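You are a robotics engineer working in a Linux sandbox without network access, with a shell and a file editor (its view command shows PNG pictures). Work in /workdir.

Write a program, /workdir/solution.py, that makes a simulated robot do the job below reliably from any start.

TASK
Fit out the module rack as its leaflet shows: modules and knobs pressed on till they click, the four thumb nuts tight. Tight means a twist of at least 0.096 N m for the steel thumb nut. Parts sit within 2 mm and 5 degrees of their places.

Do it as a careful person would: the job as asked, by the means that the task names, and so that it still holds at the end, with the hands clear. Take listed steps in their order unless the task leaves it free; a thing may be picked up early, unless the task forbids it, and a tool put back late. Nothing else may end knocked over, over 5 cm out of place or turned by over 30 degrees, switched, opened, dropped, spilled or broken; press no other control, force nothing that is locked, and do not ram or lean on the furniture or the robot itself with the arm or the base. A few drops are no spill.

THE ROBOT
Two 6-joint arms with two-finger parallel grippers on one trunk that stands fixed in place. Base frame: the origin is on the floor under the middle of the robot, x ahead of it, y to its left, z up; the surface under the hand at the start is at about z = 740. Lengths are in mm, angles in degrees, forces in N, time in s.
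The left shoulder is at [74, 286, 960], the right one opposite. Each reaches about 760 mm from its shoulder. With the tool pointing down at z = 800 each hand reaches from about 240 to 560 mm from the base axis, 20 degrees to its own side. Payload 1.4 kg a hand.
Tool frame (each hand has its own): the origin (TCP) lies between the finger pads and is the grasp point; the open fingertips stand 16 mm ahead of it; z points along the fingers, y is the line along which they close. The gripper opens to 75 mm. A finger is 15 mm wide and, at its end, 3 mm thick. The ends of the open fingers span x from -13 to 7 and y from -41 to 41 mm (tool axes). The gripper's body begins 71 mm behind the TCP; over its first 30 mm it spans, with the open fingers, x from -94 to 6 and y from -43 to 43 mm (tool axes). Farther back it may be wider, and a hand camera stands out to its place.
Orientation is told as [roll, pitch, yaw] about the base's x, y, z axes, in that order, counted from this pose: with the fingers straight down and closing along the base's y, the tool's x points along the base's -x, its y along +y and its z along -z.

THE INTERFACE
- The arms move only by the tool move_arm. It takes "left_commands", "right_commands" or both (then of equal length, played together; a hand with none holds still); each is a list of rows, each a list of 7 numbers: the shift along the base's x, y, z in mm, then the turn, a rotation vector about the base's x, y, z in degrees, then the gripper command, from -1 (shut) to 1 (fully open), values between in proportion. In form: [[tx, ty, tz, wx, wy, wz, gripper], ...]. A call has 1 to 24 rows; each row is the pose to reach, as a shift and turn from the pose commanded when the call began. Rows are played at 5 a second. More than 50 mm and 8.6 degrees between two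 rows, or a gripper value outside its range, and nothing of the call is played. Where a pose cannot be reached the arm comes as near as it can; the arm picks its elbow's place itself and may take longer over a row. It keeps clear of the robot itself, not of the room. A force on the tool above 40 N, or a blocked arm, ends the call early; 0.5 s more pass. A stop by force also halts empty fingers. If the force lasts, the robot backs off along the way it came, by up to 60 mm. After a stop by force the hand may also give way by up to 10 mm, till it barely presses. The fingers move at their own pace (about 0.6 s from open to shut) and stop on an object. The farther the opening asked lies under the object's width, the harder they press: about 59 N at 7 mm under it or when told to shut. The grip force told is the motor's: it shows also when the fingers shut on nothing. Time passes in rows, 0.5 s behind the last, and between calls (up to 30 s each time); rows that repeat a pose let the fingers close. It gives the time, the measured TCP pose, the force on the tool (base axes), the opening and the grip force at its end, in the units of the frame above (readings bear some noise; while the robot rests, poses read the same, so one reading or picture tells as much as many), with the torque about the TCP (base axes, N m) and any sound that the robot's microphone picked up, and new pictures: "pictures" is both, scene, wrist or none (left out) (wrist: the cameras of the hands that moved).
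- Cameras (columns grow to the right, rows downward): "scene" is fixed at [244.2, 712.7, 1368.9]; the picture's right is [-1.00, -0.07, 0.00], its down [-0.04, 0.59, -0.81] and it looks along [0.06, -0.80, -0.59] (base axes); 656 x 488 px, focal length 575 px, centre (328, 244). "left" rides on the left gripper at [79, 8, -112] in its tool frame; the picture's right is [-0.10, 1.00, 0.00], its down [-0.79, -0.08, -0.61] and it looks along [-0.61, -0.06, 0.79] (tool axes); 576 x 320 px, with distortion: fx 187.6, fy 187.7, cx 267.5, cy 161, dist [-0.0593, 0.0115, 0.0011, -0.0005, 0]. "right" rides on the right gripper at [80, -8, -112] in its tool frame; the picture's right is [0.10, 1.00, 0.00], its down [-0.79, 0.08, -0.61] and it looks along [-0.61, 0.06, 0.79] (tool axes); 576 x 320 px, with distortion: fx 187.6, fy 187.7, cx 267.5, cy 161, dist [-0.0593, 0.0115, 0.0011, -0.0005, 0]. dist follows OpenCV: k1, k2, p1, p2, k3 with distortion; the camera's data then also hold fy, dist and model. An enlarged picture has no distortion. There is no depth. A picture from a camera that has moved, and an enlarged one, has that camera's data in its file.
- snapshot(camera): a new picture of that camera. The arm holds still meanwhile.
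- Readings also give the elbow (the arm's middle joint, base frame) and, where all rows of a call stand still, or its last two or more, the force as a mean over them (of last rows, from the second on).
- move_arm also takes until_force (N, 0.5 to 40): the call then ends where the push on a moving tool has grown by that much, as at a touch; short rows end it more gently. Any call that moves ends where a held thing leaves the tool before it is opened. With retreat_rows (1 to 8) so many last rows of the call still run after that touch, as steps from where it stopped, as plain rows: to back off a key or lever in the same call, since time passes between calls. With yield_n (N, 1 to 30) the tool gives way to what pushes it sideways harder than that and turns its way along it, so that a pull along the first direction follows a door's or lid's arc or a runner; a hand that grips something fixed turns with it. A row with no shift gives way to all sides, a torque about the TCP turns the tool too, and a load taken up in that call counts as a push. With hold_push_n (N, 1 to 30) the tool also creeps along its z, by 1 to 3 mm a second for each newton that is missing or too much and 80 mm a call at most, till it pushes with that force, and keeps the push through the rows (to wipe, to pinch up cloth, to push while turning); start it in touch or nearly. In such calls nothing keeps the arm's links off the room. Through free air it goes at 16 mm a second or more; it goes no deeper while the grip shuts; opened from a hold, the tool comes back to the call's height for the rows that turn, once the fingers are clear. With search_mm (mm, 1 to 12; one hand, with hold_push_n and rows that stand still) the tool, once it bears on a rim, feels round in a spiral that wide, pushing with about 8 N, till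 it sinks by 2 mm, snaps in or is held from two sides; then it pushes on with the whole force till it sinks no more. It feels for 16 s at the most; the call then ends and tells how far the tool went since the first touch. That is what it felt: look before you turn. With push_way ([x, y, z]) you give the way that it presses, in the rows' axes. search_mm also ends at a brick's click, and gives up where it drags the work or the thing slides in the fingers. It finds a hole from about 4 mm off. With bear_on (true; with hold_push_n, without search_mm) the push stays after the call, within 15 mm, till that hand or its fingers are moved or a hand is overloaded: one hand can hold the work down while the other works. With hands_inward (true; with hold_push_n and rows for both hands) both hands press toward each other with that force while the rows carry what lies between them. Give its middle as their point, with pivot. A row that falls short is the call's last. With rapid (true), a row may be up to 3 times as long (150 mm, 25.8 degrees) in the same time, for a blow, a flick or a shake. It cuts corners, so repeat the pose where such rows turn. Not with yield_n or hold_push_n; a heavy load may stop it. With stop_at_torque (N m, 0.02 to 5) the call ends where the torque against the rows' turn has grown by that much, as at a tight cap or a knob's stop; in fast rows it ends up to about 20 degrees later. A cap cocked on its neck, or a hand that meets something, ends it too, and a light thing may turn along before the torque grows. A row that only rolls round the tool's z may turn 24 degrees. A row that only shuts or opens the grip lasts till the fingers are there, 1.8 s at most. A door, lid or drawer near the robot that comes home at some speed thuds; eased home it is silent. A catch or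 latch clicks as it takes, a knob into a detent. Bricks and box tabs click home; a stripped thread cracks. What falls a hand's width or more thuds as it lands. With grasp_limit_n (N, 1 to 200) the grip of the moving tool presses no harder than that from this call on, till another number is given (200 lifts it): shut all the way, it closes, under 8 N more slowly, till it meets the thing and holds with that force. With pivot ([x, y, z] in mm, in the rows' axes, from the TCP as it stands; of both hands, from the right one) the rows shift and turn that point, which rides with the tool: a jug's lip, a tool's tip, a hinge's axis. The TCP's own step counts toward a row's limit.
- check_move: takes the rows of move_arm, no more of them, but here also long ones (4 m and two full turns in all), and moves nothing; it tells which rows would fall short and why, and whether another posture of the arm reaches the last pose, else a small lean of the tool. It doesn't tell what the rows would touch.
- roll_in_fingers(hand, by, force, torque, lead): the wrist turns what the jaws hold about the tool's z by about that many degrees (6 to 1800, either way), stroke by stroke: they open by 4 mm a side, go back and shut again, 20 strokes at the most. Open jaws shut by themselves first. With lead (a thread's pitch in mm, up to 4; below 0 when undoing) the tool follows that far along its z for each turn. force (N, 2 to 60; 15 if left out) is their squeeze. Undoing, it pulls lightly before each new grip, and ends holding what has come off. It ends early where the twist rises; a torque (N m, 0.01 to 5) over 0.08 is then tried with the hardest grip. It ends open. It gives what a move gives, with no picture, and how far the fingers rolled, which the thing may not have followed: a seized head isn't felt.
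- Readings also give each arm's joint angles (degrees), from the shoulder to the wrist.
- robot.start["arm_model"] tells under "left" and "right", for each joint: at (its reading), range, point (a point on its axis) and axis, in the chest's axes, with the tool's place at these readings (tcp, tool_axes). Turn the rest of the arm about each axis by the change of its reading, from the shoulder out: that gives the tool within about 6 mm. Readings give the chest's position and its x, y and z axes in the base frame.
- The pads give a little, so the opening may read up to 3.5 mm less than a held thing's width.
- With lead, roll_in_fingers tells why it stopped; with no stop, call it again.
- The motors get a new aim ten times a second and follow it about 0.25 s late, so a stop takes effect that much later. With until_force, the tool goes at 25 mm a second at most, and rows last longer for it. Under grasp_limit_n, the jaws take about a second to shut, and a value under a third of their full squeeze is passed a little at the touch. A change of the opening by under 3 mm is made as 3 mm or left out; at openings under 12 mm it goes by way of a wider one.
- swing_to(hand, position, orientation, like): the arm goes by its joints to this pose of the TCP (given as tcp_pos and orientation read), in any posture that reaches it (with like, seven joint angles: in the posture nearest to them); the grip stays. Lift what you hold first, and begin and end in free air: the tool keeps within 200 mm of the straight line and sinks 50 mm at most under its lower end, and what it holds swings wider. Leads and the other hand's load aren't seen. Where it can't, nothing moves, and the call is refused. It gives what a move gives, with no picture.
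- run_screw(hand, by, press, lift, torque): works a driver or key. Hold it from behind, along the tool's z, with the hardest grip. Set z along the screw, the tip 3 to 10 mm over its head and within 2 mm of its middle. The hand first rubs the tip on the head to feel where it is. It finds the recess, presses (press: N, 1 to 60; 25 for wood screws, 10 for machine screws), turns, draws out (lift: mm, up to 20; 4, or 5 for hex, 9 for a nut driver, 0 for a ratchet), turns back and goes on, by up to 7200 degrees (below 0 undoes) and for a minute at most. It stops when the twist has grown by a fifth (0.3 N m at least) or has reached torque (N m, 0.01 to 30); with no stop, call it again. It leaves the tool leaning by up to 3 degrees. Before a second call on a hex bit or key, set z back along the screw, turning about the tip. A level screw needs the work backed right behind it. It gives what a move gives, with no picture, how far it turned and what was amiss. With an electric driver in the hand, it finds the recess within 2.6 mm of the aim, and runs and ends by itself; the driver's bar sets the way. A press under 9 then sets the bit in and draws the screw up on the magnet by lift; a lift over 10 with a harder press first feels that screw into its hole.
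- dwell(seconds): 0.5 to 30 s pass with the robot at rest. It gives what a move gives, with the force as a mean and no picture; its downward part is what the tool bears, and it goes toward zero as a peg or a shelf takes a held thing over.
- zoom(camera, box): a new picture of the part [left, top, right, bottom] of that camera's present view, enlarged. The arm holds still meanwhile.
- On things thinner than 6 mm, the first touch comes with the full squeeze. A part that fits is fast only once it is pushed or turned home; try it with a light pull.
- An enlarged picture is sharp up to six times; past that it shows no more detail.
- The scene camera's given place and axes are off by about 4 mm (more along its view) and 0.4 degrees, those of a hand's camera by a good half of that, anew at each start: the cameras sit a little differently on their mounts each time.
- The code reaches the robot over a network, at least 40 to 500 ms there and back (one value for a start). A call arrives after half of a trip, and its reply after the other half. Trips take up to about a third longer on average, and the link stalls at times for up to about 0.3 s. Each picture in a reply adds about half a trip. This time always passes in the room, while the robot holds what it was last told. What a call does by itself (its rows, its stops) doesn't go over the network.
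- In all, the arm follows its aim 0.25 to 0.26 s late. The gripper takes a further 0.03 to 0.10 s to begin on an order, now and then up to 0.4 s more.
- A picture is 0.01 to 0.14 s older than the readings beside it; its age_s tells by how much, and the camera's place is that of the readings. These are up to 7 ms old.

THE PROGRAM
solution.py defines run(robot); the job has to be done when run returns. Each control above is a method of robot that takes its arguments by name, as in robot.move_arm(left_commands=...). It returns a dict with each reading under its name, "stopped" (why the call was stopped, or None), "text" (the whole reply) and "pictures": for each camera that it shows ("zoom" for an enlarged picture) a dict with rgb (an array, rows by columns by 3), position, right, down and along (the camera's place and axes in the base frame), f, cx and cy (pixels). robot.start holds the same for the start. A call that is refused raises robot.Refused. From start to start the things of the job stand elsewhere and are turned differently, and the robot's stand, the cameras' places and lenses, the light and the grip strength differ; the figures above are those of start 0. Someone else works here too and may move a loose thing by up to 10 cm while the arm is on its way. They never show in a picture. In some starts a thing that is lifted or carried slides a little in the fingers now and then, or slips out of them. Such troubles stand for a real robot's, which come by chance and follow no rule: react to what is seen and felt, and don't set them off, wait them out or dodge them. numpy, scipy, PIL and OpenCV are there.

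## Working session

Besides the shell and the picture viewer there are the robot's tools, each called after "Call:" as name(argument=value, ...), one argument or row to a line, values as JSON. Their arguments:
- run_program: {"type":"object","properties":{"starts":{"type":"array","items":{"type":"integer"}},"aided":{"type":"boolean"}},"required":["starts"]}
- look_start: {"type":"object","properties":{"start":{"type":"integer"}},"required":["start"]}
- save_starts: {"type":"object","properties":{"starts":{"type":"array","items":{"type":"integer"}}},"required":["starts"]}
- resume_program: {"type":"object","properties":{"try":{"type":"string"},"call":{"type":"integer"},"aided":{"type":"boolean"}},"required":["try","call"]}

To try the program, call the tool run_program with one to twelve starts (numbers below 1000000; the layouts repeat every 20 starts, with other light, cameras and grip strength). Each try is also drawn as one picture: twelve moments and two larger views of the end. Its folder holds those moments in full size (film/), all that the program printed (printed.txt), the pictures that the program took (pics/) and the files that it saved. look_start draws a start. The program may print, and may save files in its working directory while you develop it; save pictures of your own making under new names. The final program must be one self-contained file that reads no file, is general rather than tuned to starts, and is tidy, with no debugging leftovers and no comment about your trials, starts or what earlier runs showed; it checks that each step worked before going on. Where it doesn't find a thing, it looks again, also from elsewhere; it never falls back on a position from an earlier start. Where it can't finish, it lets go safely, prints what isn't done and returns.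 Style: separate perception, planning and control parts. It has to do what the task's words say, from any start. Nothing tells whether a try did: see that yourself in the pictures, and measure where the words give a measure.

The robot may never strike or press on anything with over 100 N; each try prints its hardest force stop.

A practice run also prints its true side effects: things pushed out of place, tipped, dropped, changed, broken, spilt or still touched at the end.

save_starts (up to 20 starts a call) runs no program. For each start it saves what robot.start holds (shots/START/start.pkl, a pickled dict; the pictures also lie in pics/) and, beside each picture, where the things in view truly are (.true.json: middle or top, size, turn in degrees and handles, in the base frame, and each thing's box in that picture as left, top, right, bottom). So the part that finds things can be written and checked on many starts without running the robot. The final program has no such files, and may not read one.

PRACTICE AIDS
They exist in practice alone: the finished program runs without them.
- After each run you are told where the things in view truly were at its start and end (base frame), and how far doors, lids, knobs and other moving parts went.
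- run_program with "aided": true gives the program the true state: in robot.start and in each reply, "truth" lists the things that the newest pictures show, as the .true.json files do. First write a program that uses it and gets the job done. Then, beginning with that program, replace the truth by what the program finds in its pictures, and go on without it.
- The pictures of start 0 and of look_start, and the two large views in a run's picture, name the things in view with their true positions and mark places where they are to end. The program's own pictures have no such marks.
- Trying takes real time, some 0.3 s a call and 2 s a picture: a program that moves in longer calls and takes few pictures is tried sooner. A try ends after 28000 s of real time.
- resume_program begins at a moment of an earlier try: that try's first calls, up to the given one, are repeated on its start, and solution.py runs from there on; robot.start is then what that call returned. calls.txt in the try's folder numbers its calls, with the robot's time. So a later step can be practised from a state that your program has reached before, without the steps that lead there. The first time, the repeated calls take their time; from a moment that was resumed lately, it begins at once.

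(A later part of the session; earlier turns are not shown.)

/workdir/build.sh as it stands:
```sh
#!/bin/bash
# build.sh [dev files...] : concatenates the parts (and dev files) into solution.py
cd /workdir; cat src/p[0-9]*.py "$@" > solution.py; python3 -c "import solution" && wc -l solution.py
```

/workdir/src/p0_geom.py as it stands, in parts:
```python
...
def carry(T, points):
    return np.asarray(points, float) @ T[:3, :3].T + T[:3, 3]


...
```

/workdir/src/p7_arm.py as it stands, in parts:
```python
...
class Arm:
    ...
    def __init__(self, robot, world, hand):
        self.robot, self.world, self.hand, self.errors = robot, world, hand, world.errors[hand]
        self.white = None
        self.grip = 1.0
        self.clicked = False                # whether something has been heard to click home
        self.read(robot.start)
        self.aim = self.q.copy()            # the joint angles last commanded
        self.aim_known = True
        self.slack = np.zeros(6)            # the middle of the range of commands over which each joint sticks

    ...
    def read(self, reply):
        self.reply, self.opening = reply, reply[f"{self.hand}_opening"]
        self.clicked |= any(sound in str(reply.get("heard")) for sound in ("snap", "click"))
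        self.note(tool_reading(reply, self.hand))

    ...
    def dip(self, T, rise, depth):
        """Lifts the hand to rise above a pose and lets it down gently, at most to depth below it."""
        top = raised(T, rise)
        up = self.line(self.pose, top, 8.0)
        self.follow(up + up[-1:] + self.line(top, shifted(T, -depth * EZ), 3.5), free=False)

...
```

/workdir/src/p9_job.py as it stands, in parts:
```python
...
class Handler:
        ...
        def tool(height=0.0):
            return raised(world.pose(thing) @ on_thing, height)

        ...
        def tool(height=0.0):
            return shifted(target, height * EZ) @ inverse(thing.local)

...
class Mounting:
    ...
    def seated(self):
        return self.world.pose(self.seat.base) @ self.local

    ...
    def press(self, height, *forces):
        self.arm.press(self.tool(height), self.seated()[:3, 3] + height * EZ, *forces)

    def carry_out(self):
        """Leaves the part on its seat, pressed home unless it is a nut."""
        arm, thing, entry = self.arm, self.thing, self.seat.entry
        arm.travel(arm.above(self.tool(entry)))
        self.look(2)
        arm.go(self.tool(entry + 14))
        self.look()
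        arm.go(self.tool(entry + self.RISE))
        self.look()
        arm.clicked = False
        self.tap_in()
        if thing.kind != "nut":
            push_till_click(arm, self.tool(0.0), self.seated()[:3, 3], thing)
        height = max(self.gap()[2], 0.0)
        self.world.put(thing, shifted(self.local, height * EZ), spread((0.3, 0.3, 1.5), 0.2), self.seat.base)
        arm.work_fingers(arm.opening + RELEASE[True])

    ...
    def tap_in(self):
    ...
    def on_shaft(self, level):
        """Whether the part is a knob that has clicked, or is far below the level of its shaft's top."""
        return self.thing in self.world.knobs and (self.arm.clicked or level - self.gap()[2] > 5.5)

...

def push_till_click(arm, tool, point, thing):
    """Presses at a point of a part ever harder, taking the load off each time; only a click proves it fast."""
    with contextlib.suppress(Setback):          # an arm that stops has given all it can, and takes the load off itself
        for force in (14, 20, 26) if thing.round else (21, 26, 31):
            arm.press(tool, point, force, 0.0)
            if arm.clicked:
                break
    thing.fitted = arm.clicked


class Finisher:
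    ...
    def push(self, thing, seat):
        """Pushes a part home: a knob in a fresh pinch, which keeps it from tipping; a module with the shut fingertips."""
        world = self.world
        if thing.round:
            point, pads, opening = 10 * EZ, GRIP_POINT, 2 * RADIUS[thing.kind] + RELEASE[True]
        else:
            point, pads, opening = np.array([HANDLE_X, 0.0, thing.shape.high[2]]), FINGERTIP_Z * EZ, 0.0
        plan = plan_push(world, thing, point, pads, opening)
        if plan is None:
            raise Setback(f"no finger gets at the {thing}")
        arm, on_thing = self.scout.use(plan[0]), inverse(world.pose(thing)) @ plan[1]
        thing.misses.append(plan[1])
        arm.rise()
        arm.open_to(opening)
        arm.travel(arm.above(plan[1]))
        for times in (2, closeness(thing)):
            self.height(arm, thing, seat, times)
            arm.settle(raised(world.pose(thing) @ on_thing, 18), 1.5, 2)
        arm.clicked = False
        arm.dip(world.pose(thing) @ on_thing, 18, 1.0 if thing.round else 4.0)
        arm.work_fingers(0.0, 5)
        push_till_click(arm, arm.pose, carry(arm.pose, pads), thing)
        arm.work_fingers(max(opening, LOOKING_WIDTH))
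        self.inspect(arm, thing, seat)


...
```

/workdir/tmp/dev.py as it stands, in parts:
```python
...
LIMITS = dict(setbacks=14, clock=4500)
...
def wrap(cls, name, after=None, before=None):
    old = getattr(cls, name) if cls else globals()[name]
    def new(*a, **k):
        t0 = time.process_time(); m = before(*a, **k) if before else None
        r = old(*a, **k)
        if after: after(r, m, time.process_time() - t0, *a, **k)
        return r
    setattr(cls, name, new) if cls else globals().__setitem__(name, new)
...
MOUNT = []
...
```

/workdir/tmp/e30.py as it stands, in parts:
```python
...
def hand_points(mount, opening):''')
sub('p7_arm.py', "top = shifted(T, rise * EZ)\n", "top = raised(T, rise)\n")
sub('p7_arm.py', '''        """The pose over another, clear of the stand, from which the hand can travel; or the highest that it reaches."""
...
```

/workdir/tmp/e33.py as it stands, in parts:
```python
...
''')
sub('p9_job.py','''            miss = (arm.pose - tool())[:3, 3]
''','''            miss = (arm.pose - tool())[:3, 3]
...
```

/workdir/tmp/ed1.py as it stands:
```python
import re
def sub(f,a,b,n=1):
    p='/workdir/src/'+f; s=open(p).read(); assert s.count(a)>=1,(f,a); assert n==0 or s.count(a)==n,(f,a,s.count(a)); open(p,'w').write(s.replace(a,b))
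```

```bash
cd /workdir && cp -r src src_bak8 && cd tmp && cat > e50.py <<'EOF'
from ed1 import sub
sub('p7_arm.py', "        self.clicked = False                # whether something has been heard to click home\n",
    "        self.pressing = None                # the part that is fitted when a click is heard\n")
sub('p7_arm.py', """        self.clicked |= any(sound in str(reply.get("heard")) for sound in ("snap", "click"))
""", """        if self.pressing and any(sound in str(reply.get("heard")) for sound in ("snap", "click")):
            self.pressing.fitted = True
""")
sub('p9_job.py', """        arm.clicked = False
        self.tap_in()
        if thing.kind != "nut":
            push_till_click(arm, self.tool(0.0), self.seated()[:3, 3], thing)
""", """        arm.pressing = None if thing.kind == "nut" else thing
        try:
            self.tap_in()
        except Setback:
            if not thing.fitted:
                raise
        if arm.pressing:
            push_till_click(arm, self.tool(0.0), self.seated()[:3, 3])
""")
sub('p9_job.py', "(self.arm.clicked or level", "(self.thing.fitted or level")
sub('p9_job.py', '''def push_till_click(arm, tool, point, thing):
    """Presses at a point of a part ever harder, taking the load off each time; only a click proves it fast."""
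    with contextlib.suppress(Setback):          # an arm that stops has given all it can, and takes the load off itself
        for force in (14, 20, 26) if thing.round else (21, 26, 31):
            arm.press(tool, point, force, 0.0)
            if arm.clicked:
                break
    thing.fitted = arm.clicked
''', '''def push_till_click(arm, tool, point):
    """Presses at a point of a part ever harder, taking the load off each time; only a click proves it fast."""
    with contextlib.suppress(Setback):          # an arm that stops has given all it can, and takes the load off itself
        for force in (14, 20, 26) if arm.pressing.round else (21, 26, 31):
            arm.press(tool, point, force, 0.0)
            if arm.pressing.fitted:
                break
''')
sub('p9_job.py', """        arm.clicked = False
        arm.dip(world""", """        arm.pressing = thing
        arm.dip(world""")
sub('p9_job.py', "push_till_click(arm, arm.pose, carry(arm.pose, pads), thing)", "push_till_click(arm, arm.pose, carry(arm.pose, pads))")
EOF
python3 e50.py && cd .. && grep -n "clicked" src/*.py; cat > tmp/nopress.py <<'EOF'
_ptc = push_till_click
def push_till_click(arm, tool, point):
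    if MOUNT and not arm.pressing.fitted: return
    _ptc(arm, tool, point)
wrap(Finisher, 'push', None, lambda *a: MOUNT.clear())
LIMITS['clock'] = 6000
EOF
./build.sh tmp/dev.py tmp/nopress.py; cat src/p6_plan.py
```

```text
src/p3_world.py:31:        self.fitted = False             # whether it has clicked home, or has been turned tight
src/p9_job.py:286:        """Whether the part is a knob that has clicked, or is far below the level of its shaft's top."""
src/p9_job.py:310:    """Checks the parts that sit on their seats, and pushes home those that have not clicked."""
3075 solution.py


# ======================================================================================================
# Planning: grasps and transfers
# ======================================================================================================

# Where a part belongs: on which thing, its pose there, and how far above that pose the two first meet.
Seat = namedtuple("Seat", "base local entry")
# A way to pinch a thing, in its frame: the line of closing is y of axes; the fingertips stay short of the faces.
Pinch = namedtuple("Pinch", "centre axes width cost faces")
# held is the thing's pose in the tool frame; centre is the point of the thing that lies between the pads.
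Grasp = namedtuple("Grasp", "cost hand tool held centre width opening")
Rest = namedtuple("Rest", "turn settled cost")
# A grasp, and the pose to which it brings the thing: its seat if final, else a place on the board.
Move = namedtuple("Move", "cost grasp target final")

STEEPEST = np.cos(56 * DEG)         # the fingers never point farther from straight down
ROOM_COST = np.array([np.inf, 6.0, 3.0, 1.2, 0.3, 0.0])         # for no room, and for each margin of the terrain
ROUGH = 11                                                      # a rough check takes one in so many points
RELEASE = {True: 9.0, False: 18.0}                              # how far the fingers open at a seat, and elsewhere
HOVER = 26.0                                                    # from so high over a grasp the last look is taken
HANDY_X = 350.0                                                 # so far ahead the hands can lean in most ways
STROKE_OPENING = 2 * RADIUS["nut"] + 12
RACK_SHIFT = 38.0                                               # so far the rack may be drawn toward the robot
AWKWARD = 7.0                                                   # the cost of a pinch from which on that pays


def seat_of(world, thing, colour):
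    if thing.kind == "module":
        return Seat(world.rack, pose((0, SLOT_Y[colour], SEAT_Z)), 52.0)
    if thing.kind == "nut":
        return Seat(world.rack, pose((HOLE_X, SLOT_Y[colour], SEAT_Z + PANEL_Z)), STUD_TOP - SEAT_Z - PANEL_Z)
    return Seat(world.modules[colour], pose((SHAFT_X[thing.kind], 0, KNOB_Z)), SHAFT_TOP - KNOB_Z)


def pinches(thing):
    if thing.kind == "module":
        handle = np.array([HANDLE_X, 0, PANEL_Z + 10])
        return [*(Pinch(handle, rots(2, k * np.pi / 2), (25.8, 7.8)[k % 2], 2.0 * (k % 2), [(-EZ, 8.7)]) for k in range(4)),
                *(Pinch(np.array([29, y, PANEL_Z / 2]), rots(0, k * np.pi / 2), PANEL_Z, 2 + abs(y) / 8, [])
                  for k in (-1, 1) for y in (-17, -8, 8, 17))]
    radius, height = RADIUS[thing.kind], HEIGHT[thing.kind]
    middle, off = (8.2, 2.5) if thing.kind == "nut" else (height / 2, 4.2)
    return [*(Pinch(z * EZ, np.eye(3), 2 * radius, cost, [(-EZ, z), (EZ, height - z), (EX, radius), (-EX, radius)])
              for z, cost in ((middle, 0.0), (middle - off, 2.0), (middle + off, 2.0))),
            *(Pinch(height / 2 * EZ, rots(0, k * np.pi / 2), height, 3.0, []) for k in (-1, 1))]


def spares(thing):
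    """By how much the fingers may open beyond a pinch; over a module they stay narrower than its panel."""
    return (16, 9) if thing.round else (13, 9)


def rests(thing):
    """The ways to set a thing down: its turn as the fingers open, the turn to which it settles, and the cost."""
    if thing.kind == "module":
        return [Rest(R, R, 0.0) for R in rots(0, np.array([0, 1, -1]) * LYING_MODULE)]
    leaning = [(0, 0), (180, 180)] + [(k * a, k * b) for k in (-1, 1) for a, b in ((20, 0), (90, 90), (104, 90))]
    return [Rest(rots(1, a * DEG), rots(1, b * DEG), 1.0 * (a != b)) for a, b in leaning]


def pinched_turns(thing, T, pinch, step):
    """How a thing may be turned once the pads have squared it up, and by how much they turn it."""
    if not thing.round:
        return T[None, :3, :3], np.zeros(1)
    across = unit(np.cross(EZ, T[:3, 2]) + 1e-3 * np.cross(T[:3, 2], EX))
    level = np.c_[np.cross(across, T[:3, 2]), across, T[:3, 2]]
    spins = np.arange(0, 360, step) if pinch.faces else [0]
    spin, askew = (a.ravel() * DEG for a in np.meshgrid(spins, np.arange(-15, 16, step)))
    return level @ rots(2, spin) @ rots(0, askew), np.abs(askew)


def grasp_choices(thing, T, pinch, spare, floor, step=15):
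    """Tool poses that pinch a thing which rests at T, its poses in the tool, the costs, and a number for each way to hold it."""
    turns, askew = pinched_turns(thing, T, pinch, step)
    grips = pinch.axes @ tool_axes(0.0, np.arange(0, 360, step / 2) * DEG)
    axes = turns[:, None] @ grips
    i, j = np.nonzero((axes[..., 2, 2] < -STEEPEST) & (np.abs(axes[..., 2, 1]) < 0.62) & (askew[:, None] * 11 < spare - 5))
    axes, grips, centre = axes[i, j], grips[j], carry(T, pinch.centre)
    overshoot = np.full(len(axes), 11.0)           # how far the fingertips reach past the centre
    for normal, distance in [(-axes[:, 2], centre[2] - floor + 0.5), *((n @ grips, d) for n, d in pinch.faces)]:
        free = distance - 1.2 - np.abs(normal[:, :2]) @ [FINGERTIP_HALF, pinch.width / 2 + 2.5]
        overshoot = np.where(normal[:, 2] > STEEPEST, np.minimum(overshoot, free / np.maximum(normal[:, 2], 0.1)), overshoot)
    pads = np.c_[np.full(len(axes), GRIP_POINT[0]), 0 * overshoot, FINGERTIP_Z - overshoot]
    tools = poses_of(centre - np.einsum("nij,nj->ni", axes, pads), axes)
    held = poses_of(pads - pinch.centre @ grips, grips.transpose(0, 2, 1))
    costs = pinch.cost + (askew[i] / (12 * DEG)) ** 2 + 16 * axes[:, 2, 1] ** 2 + 0.6 * np.maximum(4 - overshoot, 0) ** 1.5
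    return tools, held, np.where(overshoot > 0, costs, np.inf), j


def landed(tools, spare):
    """How high tools stand till their fingers close by so much, if the lower fingertip has come down on the floor."""
    return shifted(tools, (np.abs(tools[..., 2, 1]) * spare / 2)[..., None] * EZ)


def effort(world, hand, tools, lift):
    """What it costs an arm to come down on each of some tool poses: a stretched arm is a shaky one."""
    q, above = (world.errors[hand].rough_joints(shifted(tools, height * EZ)) for height in (0, lift))
    room, ease = (np.minimum(joint_room(q, low), joint_room(above, low)) / DEG for low in (JOINT_LOW, EASY_LOW))
    cost = (np.maximum(12 - ease, 0) / 6) ** 2 + (np.maximum(-q[..., 2] / DEG - 10, 0) / 25) ** 2
    return np.where(room > 2, cost, np.inf)


def leaning(tools, scale):
    """What it costs to tilt the hand away from the tilt at which its camera sees best."""
    return ((np.arcsin(-tools[..., 2, 0]) / DEG - 8) / scale) ** 2


def repeating(tools, thing):
    """What it costs to try a thing again with the hand much as it was when that failed."""
    return sum(5 * np.exp(-(((tools - tool) / [1, 1, 1, 40]) ** 2).sum((1, 2))) for tool in thing.misses)


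def unseen(world, terrain, hand, tools, thing):
    """What it costs if the hand's camera does not see a thing as the hand comes down on it."""
    return 4.0 * terrain.hides(carry_all(tools, world.mount(hand)[None, :3, 3])[:, 0] + HOVER * EZ, world.middle(thing))


def crowded(costs, world, terrain, hand, tools, opening, stride=1):
    """Adds to the costs of some tool poses what it costs the hand to come near other things or the robot's stand."""
    mount, possible = world.mount(hand), np.isfinite(costs)
    room = terrain.room(tools[possible], hand_points(mount, opening)[::stride])
    bulk = carry_all(tools[possible], np.vstack([BODY_POINTS[::9], carry(mount, CAMERA_POINTS[::3])])[::min(stride, 4)])
    from_stand = np.maximum(bulk[..., 0] - STAND_FRONT, bulk[..., 2] - STAND_TOP).min(1)
    costs = costs.copy()
    costs[possible] += ROOM_COST[np.searchsorted((0, *Terrain.MARGINS), room)] + (np.maximum(32 - from_stand, 0) / 10) ** 2
    return costs


def upright(T):
    return T[2, 2] > np.cos(8 * DEG)


def leaders(costs, groups, count):
    """The numbers of the few cheapest entries of each group."""
    order = np.lexsort((costs, groups))
    rank = np.arange(len(order)) - np.searchsorted(groups[order], groups[order])
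    return order[(rank < count) & np.isfinite(costs[order])]


class Planner:
    """Plans how one part gets to its seat, by way of places on the board where one grasp will not do."""

    MOVE_COST = 5.0

    def __init__(self, world, thing, seat, hand, but=(), keep_clear=()):
        self.world, self.thing, self.seat, self.hand = world, thing, seat, hand
        self.terrain, self.rests = terrain_of(world, [thing, *but]), rests(thing)
        self.ground = terrain_of(world, [thing, *but], keep_clear) if keep_clear else self.terrain
        self.alone, self.grasps, self.free_places, self.onward = (
            functools.lru_cache(None)(method) for method in (self.alone, self.grasps, self.free_places, self.onward))

    def alone(self, *up):
        """A pose in free air in which the given direction of the thing points up, and the terrain of the thing alone."""
        T = pose((400, 0, 1000), turn_onto(np.array(up), EZ))
        return T, Terrain([(self.thing.shape, T)])

    def suited(self, grasps, turn):
        """Those grasps in which the thing can be taken up or set down when it is turned so; all, if no turn is given."""
        if turn is None:
            return grasps
        ups = [grasp.held[:3, :3] @ turn[2] for grasp in grasps]
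        grasps = [grasp for grasp, up in zip(grasps, ups) if up[2] < -STEEPEST and abs(up[1]) < 0.1]
        if self.thing.round:
            return grasps
        (T, own), mount = self.alone(*turn[2].round(3)), self.world.mounts[self.hand]
        return [grasp for grasp in grasps if own.room(T @ inverse(grasp.held)[None], hand_points(mount, grasp.opening))]

    def grasps(self, hand):
        """For each way to hold the thing, the hand's best grasp on it where it lies."""
        found = self.search_grasps(hand, 15)
        if self.thing.round and (not found or found[0].cost > 6):
            found = self.search_grasps(hand, 7.5)
        return found if self.thing.round else self.suited(found, self.world.pose(self.thing)[:3, :3])

    def search_grasps(self, hand, step):
        world, thing, found = self.world, self.thing, []
        floors = np.unique(world.floor(world.middle(thing) + level_shifts(20, 20)))
        for pinch, spare, floor in itertools.product(pinches(thing), spares(thing), floors):
            tools, held, costs, ways = grasp_choices(thing, world.pose(thing), pinch, spare, floor, step)
            costs += effort(world, hand, tools, HOVER) + leaning(tools, 35) + repeating(tools, thing)
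            costs += unseen(world, self.terrain, hand, tools, thing) + 1.5 * (spare < 10) + 0.7 * (hand != self.hand)
            opening = pinch.width + spare
            best, stood = leaders(costs, ways, 8 if found and found[0].cost < 1.5 else len(costs)), landed(tools, spare)
            best = best[leaders(crowded(costs[best], world, self.terrain, hand, stood[best], opening, ROUGH), ways[best], 90 / step)]
            costs = crowded(costs[best], world, self.terrain, hand, stood[best], opening)
            found += [Grasp(costs[k], hand, tools[best[k]], held[best[k]], pinch.centre, pinch.width, opening)
                      for k in leaders(costs, ways[best], 1)]
            found.sort(key=lambda grasp: grasp.cost)
        return found

    def plain_grasps(self, hand, turn):
        """Some grasps on the thing wherever it rests on the board, turned so."""
        T, spare, found = resting(self.thing.shape, turn, np.zeros(3), 0.0), spares(self.thing)[0], []
        for pinch in pinches(self.thing)[:1 if self.thing.round else None]:
            tools, _, costs, _ = grasp_choices(self.thing, T, pinch, spare, 0.0)
            found += [Grasp(cost, hand, tool, inverse(tool) @ T, pinch.centre, pinch.width, pinch.width + spare)
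                      for cost, tool in zip(costs, tools) if cost < pinch.cost + 1.0]
        return self.suited([found[k] for k in self.world.rng.permutation(len(found))[:90]], turn)

    def free_places(self, k):
        """The places at which the thing may be set down in its k-th way, and their costs."""
        targets, costs = self.draw_places(self.rests[k].turn)
        return targets, costs + self.rests[k].cost

    def draw_places(self, turn):
        """Random poses on the board in which the thing, turned so, has room; and their costs."""
        world, shape, terrain, uniform = self.world, self.thing.shape, self.ground, self.world.rng.uniform
        T = resting(shape, turn, np.zeros(3), 0.0)
        outline = np.unique(np.round(carry(T, shape.skin)[:, :2] / 5), axis=0) * 5
        footprint = np.c_[outline, np.full(len(outline), 2.0)]
        spots = carry(world.pose(world.board), uniform(-1, 1, (1000 if self.thing.round else 12000, 3)) * [*BOARD_HALF, 0])
        frames = poses_of(spots, rots(2, uniform(0, 2 * np.pi, len(spots))))
        support = footprint * [[2.2, 2.2, 1], [0.6, 0.8, 1]][not self.thing.round]
        frames = frames[(world.floor(carry_all(frames, support[::ROUGH // 2])) == BOARD_Z).all(1)]
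        frames = frames[terrain.room(frames, footprint[::ROUGH]) >= 7]
        frames = frames[terrain.room(frames, footprint) >= 7][:250]
        tight = sum(terrain.room(frames, footprint + spare * unit(footprint * [1, 1, 0])) < 10 for spare in (0, 10, 22))
        far = np.linalg.norm(frames[:, :2, 3] - world.pose(world.rack)[:2, 3], axis=1)
        return frames @ T, 0.8 * tight + far / 300

    def goals(self, stops):
        """Where the next move may lead with so many stops to make: turn, poses, and the cost from there on."""
        if stops == 0:
            spins = np.arange(0, 360, 15) * DEG if self.thing.round else np.zeros(1)
            yield np.eye(3), self.world.pose(self.seat.base) @ self.seat.local @ poses_of(0.0, rots(2, spins)), 0 * spins
        for k, rest in enumerate(self.rests) if stops else ():
            if upright(rest.settled) == (stops == 1) and rest.settled[2, 2] > -0.5:
                targets, costs = self.free_places(k)
                yield rest.turn, targets, costs + self.MOVE_COST + self.onward(k, stops - 1)

    def onward(self, k, stops):
        """The cost of the way to the seat, with so many more stops, from each free place of the k-th kind."""
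        rest, targets = self.rests[k], self.free_places(k)[0]
        starts = targets @ inverse(resting(self.thing.shape, rest.turn, np.zeros(3), 0.0))
        starts = starts @ resting(self.thing.shape, rest.settled, np.zeros(3), 0.0)
        best, stride = np.full(len(starts), np.inf), ROUGH if self.thing.round else 1
        for hand in HANDS:
            plain = self.plain_grasps(hand, rest.settled)
            for turn, targets, costs in self.goals(stops):
                grasps = self.suited(plain, turn)
                if grasps and len(targets) and len(starts):
                    ahead = self.holding(grasps, targets, costs[:, None], stops == 0, ROUGH if stops else stride).min(0)
                    ahead += [grasp.cost for grasp in grasps]
                    best = np.minimum(best, self.holding(grasps, starts, ahead, False, stride).min(1))
        return best

    def holding(self, grasps, targets, costs, final, stride=1):
        """Adds to some costs what it takes to hold the thing at each target (rows) in each grasp (columns)."""
        world, hand = self.world, grasps[0].hand
        tools = targets[:, None] @ np.linalg.inv([grasp.held for grasp in grasps])
        costs = costs + leaning(tools, 15 if final else 35) + effort(world, hand, tools, self.seat.entry + 14 if final else HOVER)
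        if final and self.thing.kind == "nut":
            turned = targets[:, None] @ pose(R=rots(2, -75 * DEG)) @ np.linalg.inv(targets[:, None]) @ tools
            costs += np.minimum(effort(world, hand, turned, 0), 4)
        widths = np.array([grasp.width for grasp in grasps])
        for width in np.unique(widths):
            same = widths == width
            costs[:, same] = crowded(costs[:, same], world, self.terrain, hand, tools[:, same], width + RELEASE[final], stride)
        return costs

    def best_move(self, choices, goals, final):
        """The cheapest move to any of the goals, with a grasp out of one of the lists."""
        moves, start = [], self.world.pose(self.thing)[:3, 3]
        for turn, targets, costs in goals:
            for grasps in filter(None, (self.suited(grasps, turn)[:40] for grasps in choices)):
                costs_ = (costs + np.linalg.norm(targets[:, :3, 3] - start, axis=1) / 250)[:, None] + [g.cost for g in grasps]
                rough = self.holding(grasps, targets, costs_, final, ROUGH)
                for g, grasp in enumerate(grasps):
                    best = np.argsort(rough[:, g])[:6]
                    exact = self.holding([grasp], targets[best], costs_[best, g:g + 1], final)[:, 0]
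                    moves += [Move(cost, grasp, targets[t], final) for cost, t in zip(exact, best) if np.isfinite(cost)]
        return min(moves, key=lambda move: move.cost, default=None)

    def next_move(self):
        """The first move of the best way to the seat; its cost is that of the whole way."""
        choices, best = [self.grasps(hand) for hand in HANDS], None
        for stops in range(0 if upright(self.world.pose(self.thing)) else 1, 4) if any(choices) else ():
            if best is None or best.cost > (stops + 1.5) * self.MOVE_COST + 3 * stops:
                move = self.best_move(choices, self.goals(stops), stops == 0)
                best = move if move and (best is None or move.cost < best.cost) else best
        return best

    def aside(self, grasps=None):
        """The best move to any free place, with one of the given grasps or of all."""
        goals = ((rest.turn, *self.free_places(k), 4 * (1 - rest.settled[2, 2])) for k, rest in enumerate(self.rests))
        return self.best_move([grasps] if grasps else [self.grasps(hand) for hand in HANDS],
                              ((turn, targets, costs + lying) for turn, targets, costs, lying in goals), False)

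    def as_taken(self, grasp, turn):
        """The best move that lets a held thing go just over a free place, leaning as it did when it was taken up.

        A module is righted as far as the hand can manage.
        """
        up = turn[2] if self.thing.round else max((rest.turn[2] for rest in self.rests), key=lambda up: up @ turn[2])
        righting, goals = rotvec(turn_onto(up, turn[2])), []
        for share in (0,) if self.thing.round else (0, 0.25, 0.5, 0.75, 1):
            targets, costs = self.draw_places(turn @ rot(share * righting))
            costs += np.abs(targets[:, 0, 3] - HANDY_X) / 50 + (1 - share) * np.linalg.norm(righting) / (5 * DEG)
            goals += [(None, shifted(targets, drop * EZ), costs + drop) for drop in ((4, 8, 12) if self.thing.round else (4,))]
        return self.best_move([[grasp]], goals, False)


def finger_reach(points, margin):
    """For points in the frames of some tools: how far out each finger meets them, if it is larger by a margin."""
    x, y, z = np.moveaxis(points, -1, 0)
    between = (x > np.interp(z, FINGER[:, 4], FINGER[:, 0]) - margin) & (x < FINGER[-1, 1] + margin)
    return np.where(between & (z < FINGERTIP_Z + 1.5 * margin), [-y, y], -99.0)


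class Snatching:
    """Searches grips of any lean, which hold a thing by friction alone, just as it lies."""

    def __init__(self, world, thing, hand):
        self.world, self.thing, self.hand, self.terrain = world, thing, hand, terrain_of(world)
        self.skin = carry(world.pose(thing), thing.shape.surface(1.5 if thing.round else 4.0))

    def overlap(self, tools, opening, stride=1):
        return self.terrain.overlap(tools, hand_points(self.world.mount(self.hand), opening)[::stride])

    def stood(self, tools, spare):
        return landed(tools, spare) if self.thing.round else tools

    def first_guesses(self, count=12000):
        world, shape, uniform = self.world, self.thing.shape, self.world.rng.uniform
        heading, spin = uniform(-np.pi, np.pi, (2, count))
        axes = rots(2, heading) @ rots(1, np.arccos(uniform(0.45, 1, count))) @ rots(2, spin) @ TOOL_DOWN
        anchors = shape.middle + uniform(-1, 1, (count, 3)) * np.minimum(0.3 * (shape.high - shape.low), 30)
        tools = poses_of(carry(world.pose(self.thing), anchors) - axes @ GRIP_POINT, axes)
        tools = tools[np.isfinite(effort(world, self.hand, tools, HOVER))]
        return tools[np.argsort(self.overlap(tools, 30 if self.thing.round else 70, ROUGH))[:500]]

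    def rated(self, tools):
        """The grasps that come of closing the fingers at some tool poses, each after its cost with all overlap counted."""
        world, thing, into_thing = self.world, self.thing, inverse(self.world.pose(self.thing))
        points = (self.skin - tools[:, None, :3, 3]) @ tools[:, :3, :3]
        inner, reach, outer = (finger_reach(points, margin) for margin in (-3.5 if thing.round else -2.5, 0.0, 2.0))
        weights = np.exp((reach - reach.max(2, keepdims=True)) / 0.7)
        contacts = (weights[..., None] * points).sum(2) / weights.sum(2)[..., None]
        widths, centres = reach.max(2).sum(0), contacts.mean(0)
        openings = 4 * np.ceil((outer.max(2) + [centres[:, 1], -centres[:, 1]]).max(0) / 2) + 8
        middles = np.einsum("nij,nj->ni", tools[:, :3, :3], centres) + tools[:, :3, 3]
        tools = shifted(tools, centres[:, 1:2] * tools[:, :3, 1])
        brink = np.minimum(widths - inner.max(2).sum(0), 8)         # how much of the width only the pads' rims hold
        slant = np.linalg.norm((contacts[1] - contacts[0])[:, ::2], axis=1) / np.maximum(widths, 1)
        arm = np.linalg.norm((middles - world.middle(thing))[:, :2], axis=1)
        costs = effort(world, self.hand, tools, HOVER) + repeating(tools, thing) + (slant / 0.3) ** 2 + (arm / 15) ** 2
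        costs += 3 * brink + unseen(world, self.terrain, self.hand, tools, thing) if thing.round else brink ** 2 / 2
        rated = []
        for opening in np.unique(openings[openings <= 75]):
            some = np.flatnonzero((openings == opening) & (widths > 6) & np.isfinite(costs))
            rated += [(costs[k] + overlap, Grasp(costs[k], self.hand, tools[k], inverse(into_thing @ tools[k]),
                                                 carry(into_thing, middles[k]), widths[k], opening))
                      for k, overlap in zip(some, self.overlap(self.stood(tools[some], opening - widths[some]), opening))]
        return rated

    def grasps(self):
        """Improves the first guesses by ever smaller random changes."""
        found, tools = [], self.first_guesses()
        for scale in np.geomspace(3, 0.6, 12):
            found = sorted(found + self.rated(tools), key=lambda rated: rated[0])[:30] if len(tools) else found
            tools = np.array([nudged(grasp.tool, scale * self.world.rng.normal(0, np.repeat([0.8, 2 * DEG], 3)))
                              for _, grasp in found for _ in range(12)])
        return [grasp._replace(cost=crowded(np.array([grasp.cost]), self.world, self.terrain, self.hand,
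                                            self.stood(grasp.tool[None], grasp.opening - grasp.width), grasp.opening)[0])
                for _, grasp in found]


def plan_snatch(world, thing, rival=np.inf):
    """The best grip by friction alone on a thing, if it is clearly better than a pinch of the given cost."""
    limit = rival - (6 if thing.round else 11)
    grasps = [grasp for hand in HANDS for grasp in Snatching(world, thing, hand).grasps()] if limit > 0 else []
    return min((grasp for grasp in grasps if grasp.cost < limit), key=lambda grasp: grasp.cost, default=None)


def plan_clearing(world, thing, seat, hand):
    """A loose neighbour that keeps a thing from its way to the seat."""
    def gap(other):
        return np.linalg.norm(carry(world.pose(other), other.shape.skin[::5]) - world.middle(thing), axis=1).min()

    neighbours = sorted((other for other in world.parts if other.loose and other is not thing and gap(other) < 150), key=gap)
    for count in range(1, min(len(neighbours), 4) + 1):
        if Planner(world, thing, seat, hand, but=neighbours[:count]).next_move():
            return neighbours[count - 1]
    return None


def behind_rack(world, points):
    x, y, _ = carry(inverse(world.site), points).T
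    return (x > 70) & (np.abs(y) < 115)


def cramped(world, thing):
    """Whether a small part lies so close behind the rack that it would be awkward to pinch past the modules."""
    if not (thing.loose and thing.round and behind_rack(world, world.middle(thing))):
        return False
    planner = Planner(world, thing, None, HANDS[0])
    planner.terrain = terrain_of(world, [thing, *world.modules.values()],
                                 [(module.shape, world.site @ seat_of(world, module, colour).local)
                                  for colour, module in world.modules.items()])
    return all(grasp.cost > AWKWARD for hand in HANDS for grasp in planner.grasps(hand))


def before_rack(world, thing):
    """Whether a loose part lies where the rack is to be drawn, or too near to be picked up afterwards."""
    if not thing.loose:
        return False
    x, y, _ = carry(inverse(world.site) @ world.pose(thing), thing.shape.skin).T
    return ((x > -85 - RACK_SHIFT) & (x < 0) & (np.abs(y) < 104)).any()


def plan_drawing(world):
    """The hand, and the tool pose in which it pinches the middle wall of the empty rack; a low hand pulls best."""
    axes = tool_axes(0.0, np.arange(45, 14, -5) * DEG)
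    tools = world.pose(world.rack) @ poses_of([10, 0, 48] - axes @ GRIP_POINT, axes)
    ends, options = shifted(tools, -RACK_SHIFT * world.site[:3, 0]), []
    for hand in HANDS:
        costs = 0.4 * np.arange(len(tools)) + effort(world, hand, tools, HOVER) + effort(world, hand, ends, HOVER)
        costs = crowded(costs, world, terrain_of(world), hand, tools, LOOKING_WIDTH)
        options.append((hand, tools, crowded(costs, world, terrain_of(world, [world.rack]), hand, ends, LOOKING_WIDTH)))
    return cheapest(options)


def cheapest(options):
    """The best hand and tool pose out of some lists of poses with their costs; None if none is possible."""
    hand, tools, costs = min(options, key=lambda option: option[2].min())
    return (hand, tools[costs.argmin()]) if np.isfinite(costs.min()) else None


def tools_round(hand, point, pads, tilt):
    """Tool poses that put a point of the tool on a point of the room, turning clockwise from one to the next."""
    radial = np.arctan2(*(point - arm_base(hand))[1::-1])
    axes = tool_axes(radial + np.arange(105, -106, -15) * DEG, tilt)
    return poses_of(point - axes @ pads, axes)


def plan_strokes(world, nut, seat):
    """The hand, and its tool poses round a seated nut in the sense of tightening, that give the longest easy stroke."""
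    terrain, point, options = terrain_of(world, [nut]), carry(world.pose(seat.base) @ seat.local, 9.5 * EZ), []
    for hand, tilt in itertools.product(HANDS, np.arange(8, 48, 6) * DEG):
        tools = tools_round(hand, point, GRIP_POINT, tilt)
        costs = crowded(effort(world, hand, tools, 22) + leaning(tools, 25), world, terrain, hand, tools, STROKE_OPENING)
        for first, last in itertools.combinations(range(len(tools)), 2):
            options.append((last - first - 1.5 * costs[first:last + 1].max(), hand, tools[first:last + 1]))
    worth, hand, tools = max(options, key=lambda option: option[0])
    return (hand, tools) if np.isfinite(worth) else None


def plan_push(world, thing, point, pads, opening):
    """The hand, and the tool pose that puts a point of the tool on a point of a seated thing, to push it home."""
    terrain, options = terrain_of(world, [thing]), []
    for hand, tilt in itertools.product(HANDS, np.arange(0, 54, 6) * DEG):
        tools = tools_round(hand, carry(world.pose(thing), point), pads, tilt)
        costs = effort(world, hand, tools, 18) + leaning(tools, 15) + repeating(tools, thing)
        options.append((hand, tools, crowded(costs, world, terrain, hand, tools, opening)))
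    return cheapest(options)
```

Call:
run_program(
  starts=[340,350,353],
)

```text
start 340: the program ran to its end; ended at 2757 s after 1209 calls; force stops 0; side effects: none; picture: runs/042_start340/film.png
truly, at the start (base frame, mm): red module middle [383.0, -290.0, 770.0], turned -109.0 degrees; large red knob middle [284.0, -206.0, 758.0], turned -75.0 degrees; small red knob middle [214.0, 119.0, 758.0], turned 132.0 degrees; steel thumb nut middle [256.0, 156.0, 756.0], turned -63.0 degrees; blue module middle [421.0, 140.0, 786.0], turned -90.0 degrees; large blue knob middle [297.0, 147.0, 758.0], turned 65.0 degrees; small blue knob middle [283.0, -324.0, 758.0], turned 140.0 degrees; steel thumb nut middle [253.0, 78.0, 756.0], turned -112.0 degrees; yellow module middle [421.0, -200.0, 786.0], turned -90.0 degrees; large yellow knob middle [288.0, -104.0, 758.0], turned 164.0 degrees; small yellow knob middle [291.0, -27.0, 758.0], turned -56.0 degrees; steel thumb nut middle [235.0, -85.0, 756.0], turned -152.0 degrees; green module middle [455.0, 242.0, 770.0], turned -28.0 degrees; large green knob middle [282.0, -271.0, 758.0], turned 132.0 degrees; small green knob middle [170.0, 267.0, 748.0], turned 85.0 degrees; steel thumb nut middle [226.0, -209.0, 756.0], turned 110.0 degrees
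truly, at the end (base frame, mm): red module middle [411.0, 33.0, 799.0], turned -90.0 degrees; large red knob middle [385.0, 33.0, 826.0], turned 33.0 degrees; small red knob middle [457.0, 34.0, 826.0], turned -105.0 degrees; steel thumb nut middle [351.0, -9.0, 822.0], turned 4.0 degrees; blue module middle [411.0, -9.0, 799.0], turned -90.0 degrees; large blue knob middle [385.0, -8.0, 827.0], turned 5.0 degrees; small blue knob middle [457.0, -9.0, 826.0], turned 85.0 degrees; steel thumb nut middle [351.0, -51.0, 822.0], turned -59.0 degrees; yellow module middle [411.0, -51.0, 799.0], turned -90.0 degrees; large yellow knob middle [385.0, -50.0, 827.0], turned -117.0 degrees; small yellow knob middle [457.0, -51.0, 826.0], turned -107.0 degrees; steel thumb nut middle [351.0, 33.0, 822.0], turned -74.0 degrees; green module middle [411.0, -93.0, 799.0], turned -90.0 degrees; large green knob middle [385.0, -92.0, 826.0], turned 57.0 degrees; small green knob middle [457.0, -93.0, 826.0], turned -120.0 degrees; steel thumb nut middle [351.0, -93.0, 822.0], turned 139.0 degrees
[472] Setback: the thumb nut is not as it was last seen.
[1111] Setback: the green small knob is not as it was last seen.
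[1209] The rack is fitted out.

start 350: the program ran to its end; ended at 2445 s after 1176 calls; force stops 0; side effects: none; picture: runs/042_start350/film.png
truly, at the start (base frame, mm): red module middle [571.0, -275.0, 786.0], turned -90.0 degrees; large red knob middle [375.0, 129.0, 758.0], turned -85.0 degrees; small red knob middle [454.0, 151.0, 758.0], turned 30.0 degrees; steel thumb nut middle [389.0, 81.0, 756.0], turned -147.0 degrees; blue module middle [571.0, 140.0, 786.0], turned -90.0 degrees; large blue knob middle [461.0, 106.0, 758.0], turned -139.0 degrees; small blue knob middle [310.0, -63.0, 748.0], turned 90.0 degrees; steel thumb nut middle [427.0, -29.0, 756.0], turned -102.0 degrees; yellow module middle [571.0, -200.0, 786.0], turned -90.0 degrees; large yellow knob middle [427.0, 18.0, 758.0], turned 66.0 degrees; small yellow knob middle [437.0, -74.0, 758.0], turned -120.0 degrees; steel thumb nut middle [520.0, 94.0, 756.0], turned -164.0 degrees; green module middle [502.0, 236.0, 770.0], turned 92.0 degrees; large green knob middle [311.0, -279.0, 751.0], turned -85.0 degrees; small green knob middle [356.0, 286.0, 758.0], turned -115.0 degrees; steel thumb nut middle [448.0, -188.0, 756.0], turned 78.0 degrees
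truly, at the end (base frame, mm): red module middle [561.0, 33.0, 799.0], turned -90.0 degrees; large red knob middle [535.0, 33.0, 826.0], turned -158.0 degrees; small red knob middle [608.0, 33.0, 827.0], turned 2.0 degrees; steel thumb nut middle [501.0, -93.0, 822.0], turned -136.0 degrees; blue module middle [561.0, -9.0, 799.0], turned -90.0 degrees; large blue knob middle [535.0, -9.0, 826.0], turned -56.0 degrees; small blue knob middle [607.0, -9.0, 826.0], turned -136.0 degrees; steel thumb nut middle [501.0, -9.0, 822.0], turned -137.0 degrees; yellow module middle [561.0, -51.0, 799.0], turned -90.0 degrees; large yellow knob middle [536.0, -51.0, 827.0], turned -1.0 degrees; small yellow knob middle [607.0, -51.0, 826.0], turned -129.0 degrees; steel thumb nut middle [501.0, 33.0, 822.0], turned -73.0 degrees; green module middle [561.0, -93.0, 799.0], turned -90.0 degrees; large green knob middle [535.0, -93.0, 827.0], turned -41.0 degrees; small green knob middle [607.0, -93.0, 826.0], turned 177.0 degrees; steel thumb nut middle [501.0, -51.0, 822.0], turned 39.0 degrees
[97] Setback: the right arm stopped: row 1 (row 1: the arm can't take that pose from this posture; short by 0.0 mm and 4.0 degrees).
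[214] Setback: the left arm stopped: stopped in row 7 (left hand): the held thing left the tool; the commanded pose is now the measured one.
[913] Setback: the right arm stopped: row 1 (row 1: the arm can't take that pose from this posture; short by 0.0 mm and 3.0 degrees).
[1031] Setback: the blue small knob has shifted in the fingers.
[1176] The rack is fitted out.

start 353: the program ran to its end; ended at 2513 s after 1231 calls; force stops 0; side effects: none; picture: runs/042_start353/film.png
truly, at the start (base frame, mm): red module middle [521.0, -225.0, 786.0], turned -90.0 degrees; large red knob middle [406.0, 195.0, 758.0], turned -139.0 degrees; small red knob middle [408.0, 6.0, 758.0], turned -84.0 degrees; steel thumb nut middle [358.0, -1.0, 756.0], turned -5.0 degrees; blue module middle [521.0, 190.0, 786.0], turned -90.0 degrees; large blue knob middle [372.0, -107.0, 758.0], turned -127.0 degrees; small blue knob middle [265.0, -48.0, 748.0], turned -95.0 degrees; steel thumb nut middle [353.0, 131.0, 756.0], turned -26.0 degrees; yellow module middle [543.0, -127.0, 770.0], turned 92.0 degrees; large yellow knob middle [406.0, -154.0, 758.0], turned -108.0 degrees; small yellow knob middle [402.0, 85.0, 758.0], turned -63.0 degrees; steel thumb nut middle [627.0, -15.0, 749.0], turned 89.0 degrees; green module middle [619.0, 301.0, 770.0], turned -11.0 degrees; large green knob middle [408.0, -208.0, 758.0], turned -124.0 degrees; small green knob middle [397.0, 361.0, 748.0], turned 180.0 degrees; steel thumb nut middle [358.0, 183.0, 756.0], turned 59.0 degrees
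truly, at the end (base frame, mm): red module middle [474.0, 88.0, 799.0], turned -89.0 degrees; large red knob middle [448.0, 87.0, 826.0], turned 150.0 degrees; small red knob middle [520.0, 89.0, 827.0], turned -153.0 degrees; steel thumb nut middle [415.0, 44.0, 822.0], turned -154.0 degrees; blue module middle [475.0, 46.0, 799.0], turned -89.0 degrees; large blue knob middle [449.0, 45.0, 826.0], turned -31.0 degrees; small blue knob middle [520.0, 47.0, 827.0], turned -5.0 degrees; steel thumb nut middle [414.0, 86.0, 822.0], turned 59.0 degrees; yellow module middle [475.0, 4.0, 799.0], turned -89.0 degrees; large yellow knob middle [449.0, 3.0, 827.0], turned 144.0 degrees; small yellow knob middle [521.0, 4.0, 827.0], turned 19.0 degrees; steel thumb nut middle [416.0, -40.0, 822.0], turned -148.0 degrees; green module middle [476.0, -38.0, 799.0], turned -89.0 degrees; large green knob middle [450.0, -39.0, 826.0], turned 134.0 degrees; small green knob middle [522.0, -38.0, 826.0], turned 157.0 degrees; steel thumb nut middle [415.0, 2.0, 822.0], turned -14.0 degrees
[168] Setback: the right arm stopped: row 1 (row 1: the arm can't take that pose from this posture; short by 0.0 mm and 4.0 degrees).
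[1145] Setback: the green small knob is not as it was last seen.
[1231] The rack is fitted out.
```

```bash
cd /workdir && awk -F'[][]' '$2>=88 && $2<=104' runs/042_start350/trace.txt | grep -v "verdict\|  see \|NOPLAN" | cut -c1-170; echo; awk -F'[][]' '$2>=905 && $2<=925' runs/042_start350/trace.txt | grep -v "verdict\|  see \|NOPLAN" | cut -c1-170; echo; awk -F'[][]' '$2>=160 && $2<=176' runs/042_start353/trace.txt | grep -v "verdict\|  see \|NOPLAN" | cut -c1-170; cat tmp/calls.py
```

```text
[90]    go [-3.  -1.5 -9.  -0.9  1.2  0.1]
[92]    go [ 0.2  1.3  1.5  0.3 -0.4  0.3]
[94]    dip [  0.1   0.8 -10.4   0.6  -0.5   0.1] gap [ 0.7  1.5 41.6] F[0.3 0.3 0.8] Mz 0.05 op 25.6
[95]    go [ 0.2  0.1  6.2  0.6 -0.5  0. ]
[96]    press (4.0,) [-1.2 -0.9 -0.2  0.3  0.1 -0. ] gap [-1.3 -0.6  3.8] F[-2.7 -3.2  0.8] Mz 0.01 op 25.6
[97]     ! {'right hand out of reach, approached as far as the arm can': "row 1 (row 1: the arm can't take that pose from this posture; short by 0.0 mm and 4.0 degrees)"}
[97] PRINT Setback: the right arm stopped: row 1 (row 1: the arm can't take that pose from this posture; short by 0.0 mm and 4.0 degrees).
[99]  PUSHPLAN red module left yaw-28 tilt30 roll0

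[905]    dip [ 1.8 -1.  -0.8  0.2  0.  -0.4] gap [ 0.2  2.1 10.9] F[4.2 1.6 5.1] Mz 0.03 op 20.8
[905]    felt -0.48
[906]    go [-2.5  0.  -0.5 -0.4  0.5  0.3]
[908]    dip [-0.2  1.5 -1.2  0.3 -0.2 -0.3] gap [-0.1  1.6  9.8] F[4.4 2.5 5.8] Mz 0.03 op 20.8
[909]    dip [ 1.4  2.6 -0.4  0.3 -0.3  0.2] gap [ 1.5  1.9 10. ] F[5.1 4.6 6.7] Mz -0.03 op 20.8
[910]    dip [ 1.4  2.2 -0.2  0.2 -0.4  0.2] gap [1.1 0.8 9.9] F[6.6 4.6 8.1] Mz -0.03 op 20.8
[911]    dip [ 0.2  1.1 -9.   0.2 -0.3  0.1] gap [-0.4 -0.5  0.8] F[3.2 2.  2.1] Mz 0.03 op 20.8
[912]    press (3.0,) [-1.  -0.9 -0.7  0.1 -0.   0. ] gap [-1.  -0.8  0.4] F[-6.7 -4.   2.3] Mz -0.02 op 20.8
[913]     ! {'right hand out of reach, approached as far as the arm can': "row 1 (row 1: the arm can't take that pose from this posture; short by 0.0 mm and 3.0 degrees)"
[913] PRINT Setback: the right arm stopped: row 1 (row 1: the arm can't take that pose from this posture; short by 0.0 mm and 3.0 degrees).
[913] FIT large yellow True 1967.60 cpu 3.03
[915]  PLAN green large knob via cost 16.1/5.8 left w21/37 yaw-176 tilt-14 roll23 -> [-141. -101.    4.] a20 yaw-7 tilt55 roll0 cpu 1
[922]    go [ -1.9   5.4 -10.8   1.3   0.3  -0.3]
[924]    go [-1.   1.1 -5.4  0.7  0.2 -0.5]
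[925]    dip [-0.   4.   1.9  0.6 -0.   0.3] F[ 0.4 -0.4  3.7] Mz -0.08 op 36.8

[161]    go [-0.6  3.9  0.8  0.6 -0.4  0.3]
[163]    go [-1.2 -1.4 -2.6 -0.6  0.6  0.1]
[165]    dip [  0.2  -0.6 -22.1  -0.1   0.2  -0.1] gap [-0.1 -0.7 29.9] F[ 9.6 10.2 -0.6] Mz 0.0 op 25.3
[166]    go [ 0.3 -0.3  0.6  0.1 -0.1 -0.3]
[167]    press (4.0,) [ 0.3 -0.5 -0.3  0.1 -0.1 -0.2] gap [ 0.4 -0.4  3.7] F[0.5 1.2 2.7] Mz -0.01 op 25.3
[168]     ! {'right hand out of reach, approached as far as the arm can': "row 1 (row 1: the arm can't take that pose from this posture; short by 0.0 mm and 4.0 degrees)"
[168] PRINT Setback: the right arm stopped: row 1 (row 1: the arm can't take that pose from this posture; short by 0.0 mm and 4.0 degrees).
[170]  PUSHPLAN red module left yaw-27 tilt12 roll0
[176]    height 1.18
import pickle,sys,numpy as np
np.set_printoptions(precision=1,suppress=True,linewidth=200)
L=pickle.load(open(sys.argv[1]+'/log.pkl','rb')); h=sys.argv[4]
for i in range(int(sys.argv[2]),int(sys.argv[3])+1):
    n,kw,r,_=L[i]
    if h+'_tcp_pos' in r and n!='zoom':
        rows=kw.get(h+'_commands'); print(i,n,len(rows) if rows else '-',np.array(rows[-1][:6]) if rows else '','|',np.array(r[h+'_tcp_pos']),'q',np.array(r[h+'_joint angles']),'F',np.array(r[h+'_contact_force']))
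```

```bash
cd /workdir && for s in 340 350 353; do echo == $s; grep "PUSHED\|MOUNTED" runs/042_start$s/trace.txt | grep -v "thumb" | awk '{printf "%s ", $0; print ""}' | sed 's/ knob//; s/MOUNTED/M/; s/PUSHED/P/' | awk '{printf "%s %s %s %s %s | ", $1,$2,$3,$4,$5} END {print ""}'; done
```

```text
== 340
[194] M red module False | [209] P red module True | [230] M blue module False | [247] P blue module True | [266] M yellow module False | [280] P yellow module True | [325] M green module False | [343] P green module True | [851] M red large False | [866] P red large True | [892] M blue large True | [924] M yellow large True | [950] M green large False | [962] P green large True | [992] M red small False | [1008] P red small True | [1032] M blue small False | [1046] P blue small True | [1070] M yellow small False | [1086] P yellow small True | [1193] M green small False | [1208] P green small True | 
== 350
[116] P red module True | [139] M blue module False | [157] P blue module True | [182] M yellow module False | [197] P yellow module True | [287] M green module False | [301] P green module True | [821] M red large False | [836] P red large True | [870] M blue large False | [887] P blue large True | [969] M green large True | [999] M red small False | [1016] P red small True | [1069] M blue small False | [1085] P blue small True | [1115] M yellow small False | [1131] P yellow small True | [1158] M green small False | [1174] P green small True | 
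== 353
[183] P red module True | [205] M blue module False | [219] P blue module True | [267] M yellow module False | [279] P yellow module True | [344] M green module False | [362] P green module True | [885] M red large False | [899] P red large True | [924] M blue large False | [938] P blue large True | [966] M yellow large True | [997] M green large False | [1010] P green large True | [1033] M red small True | [1110] M blue small True | [1138] M yellow small True | [1213] M green small False | [1229] P green small True | 
```

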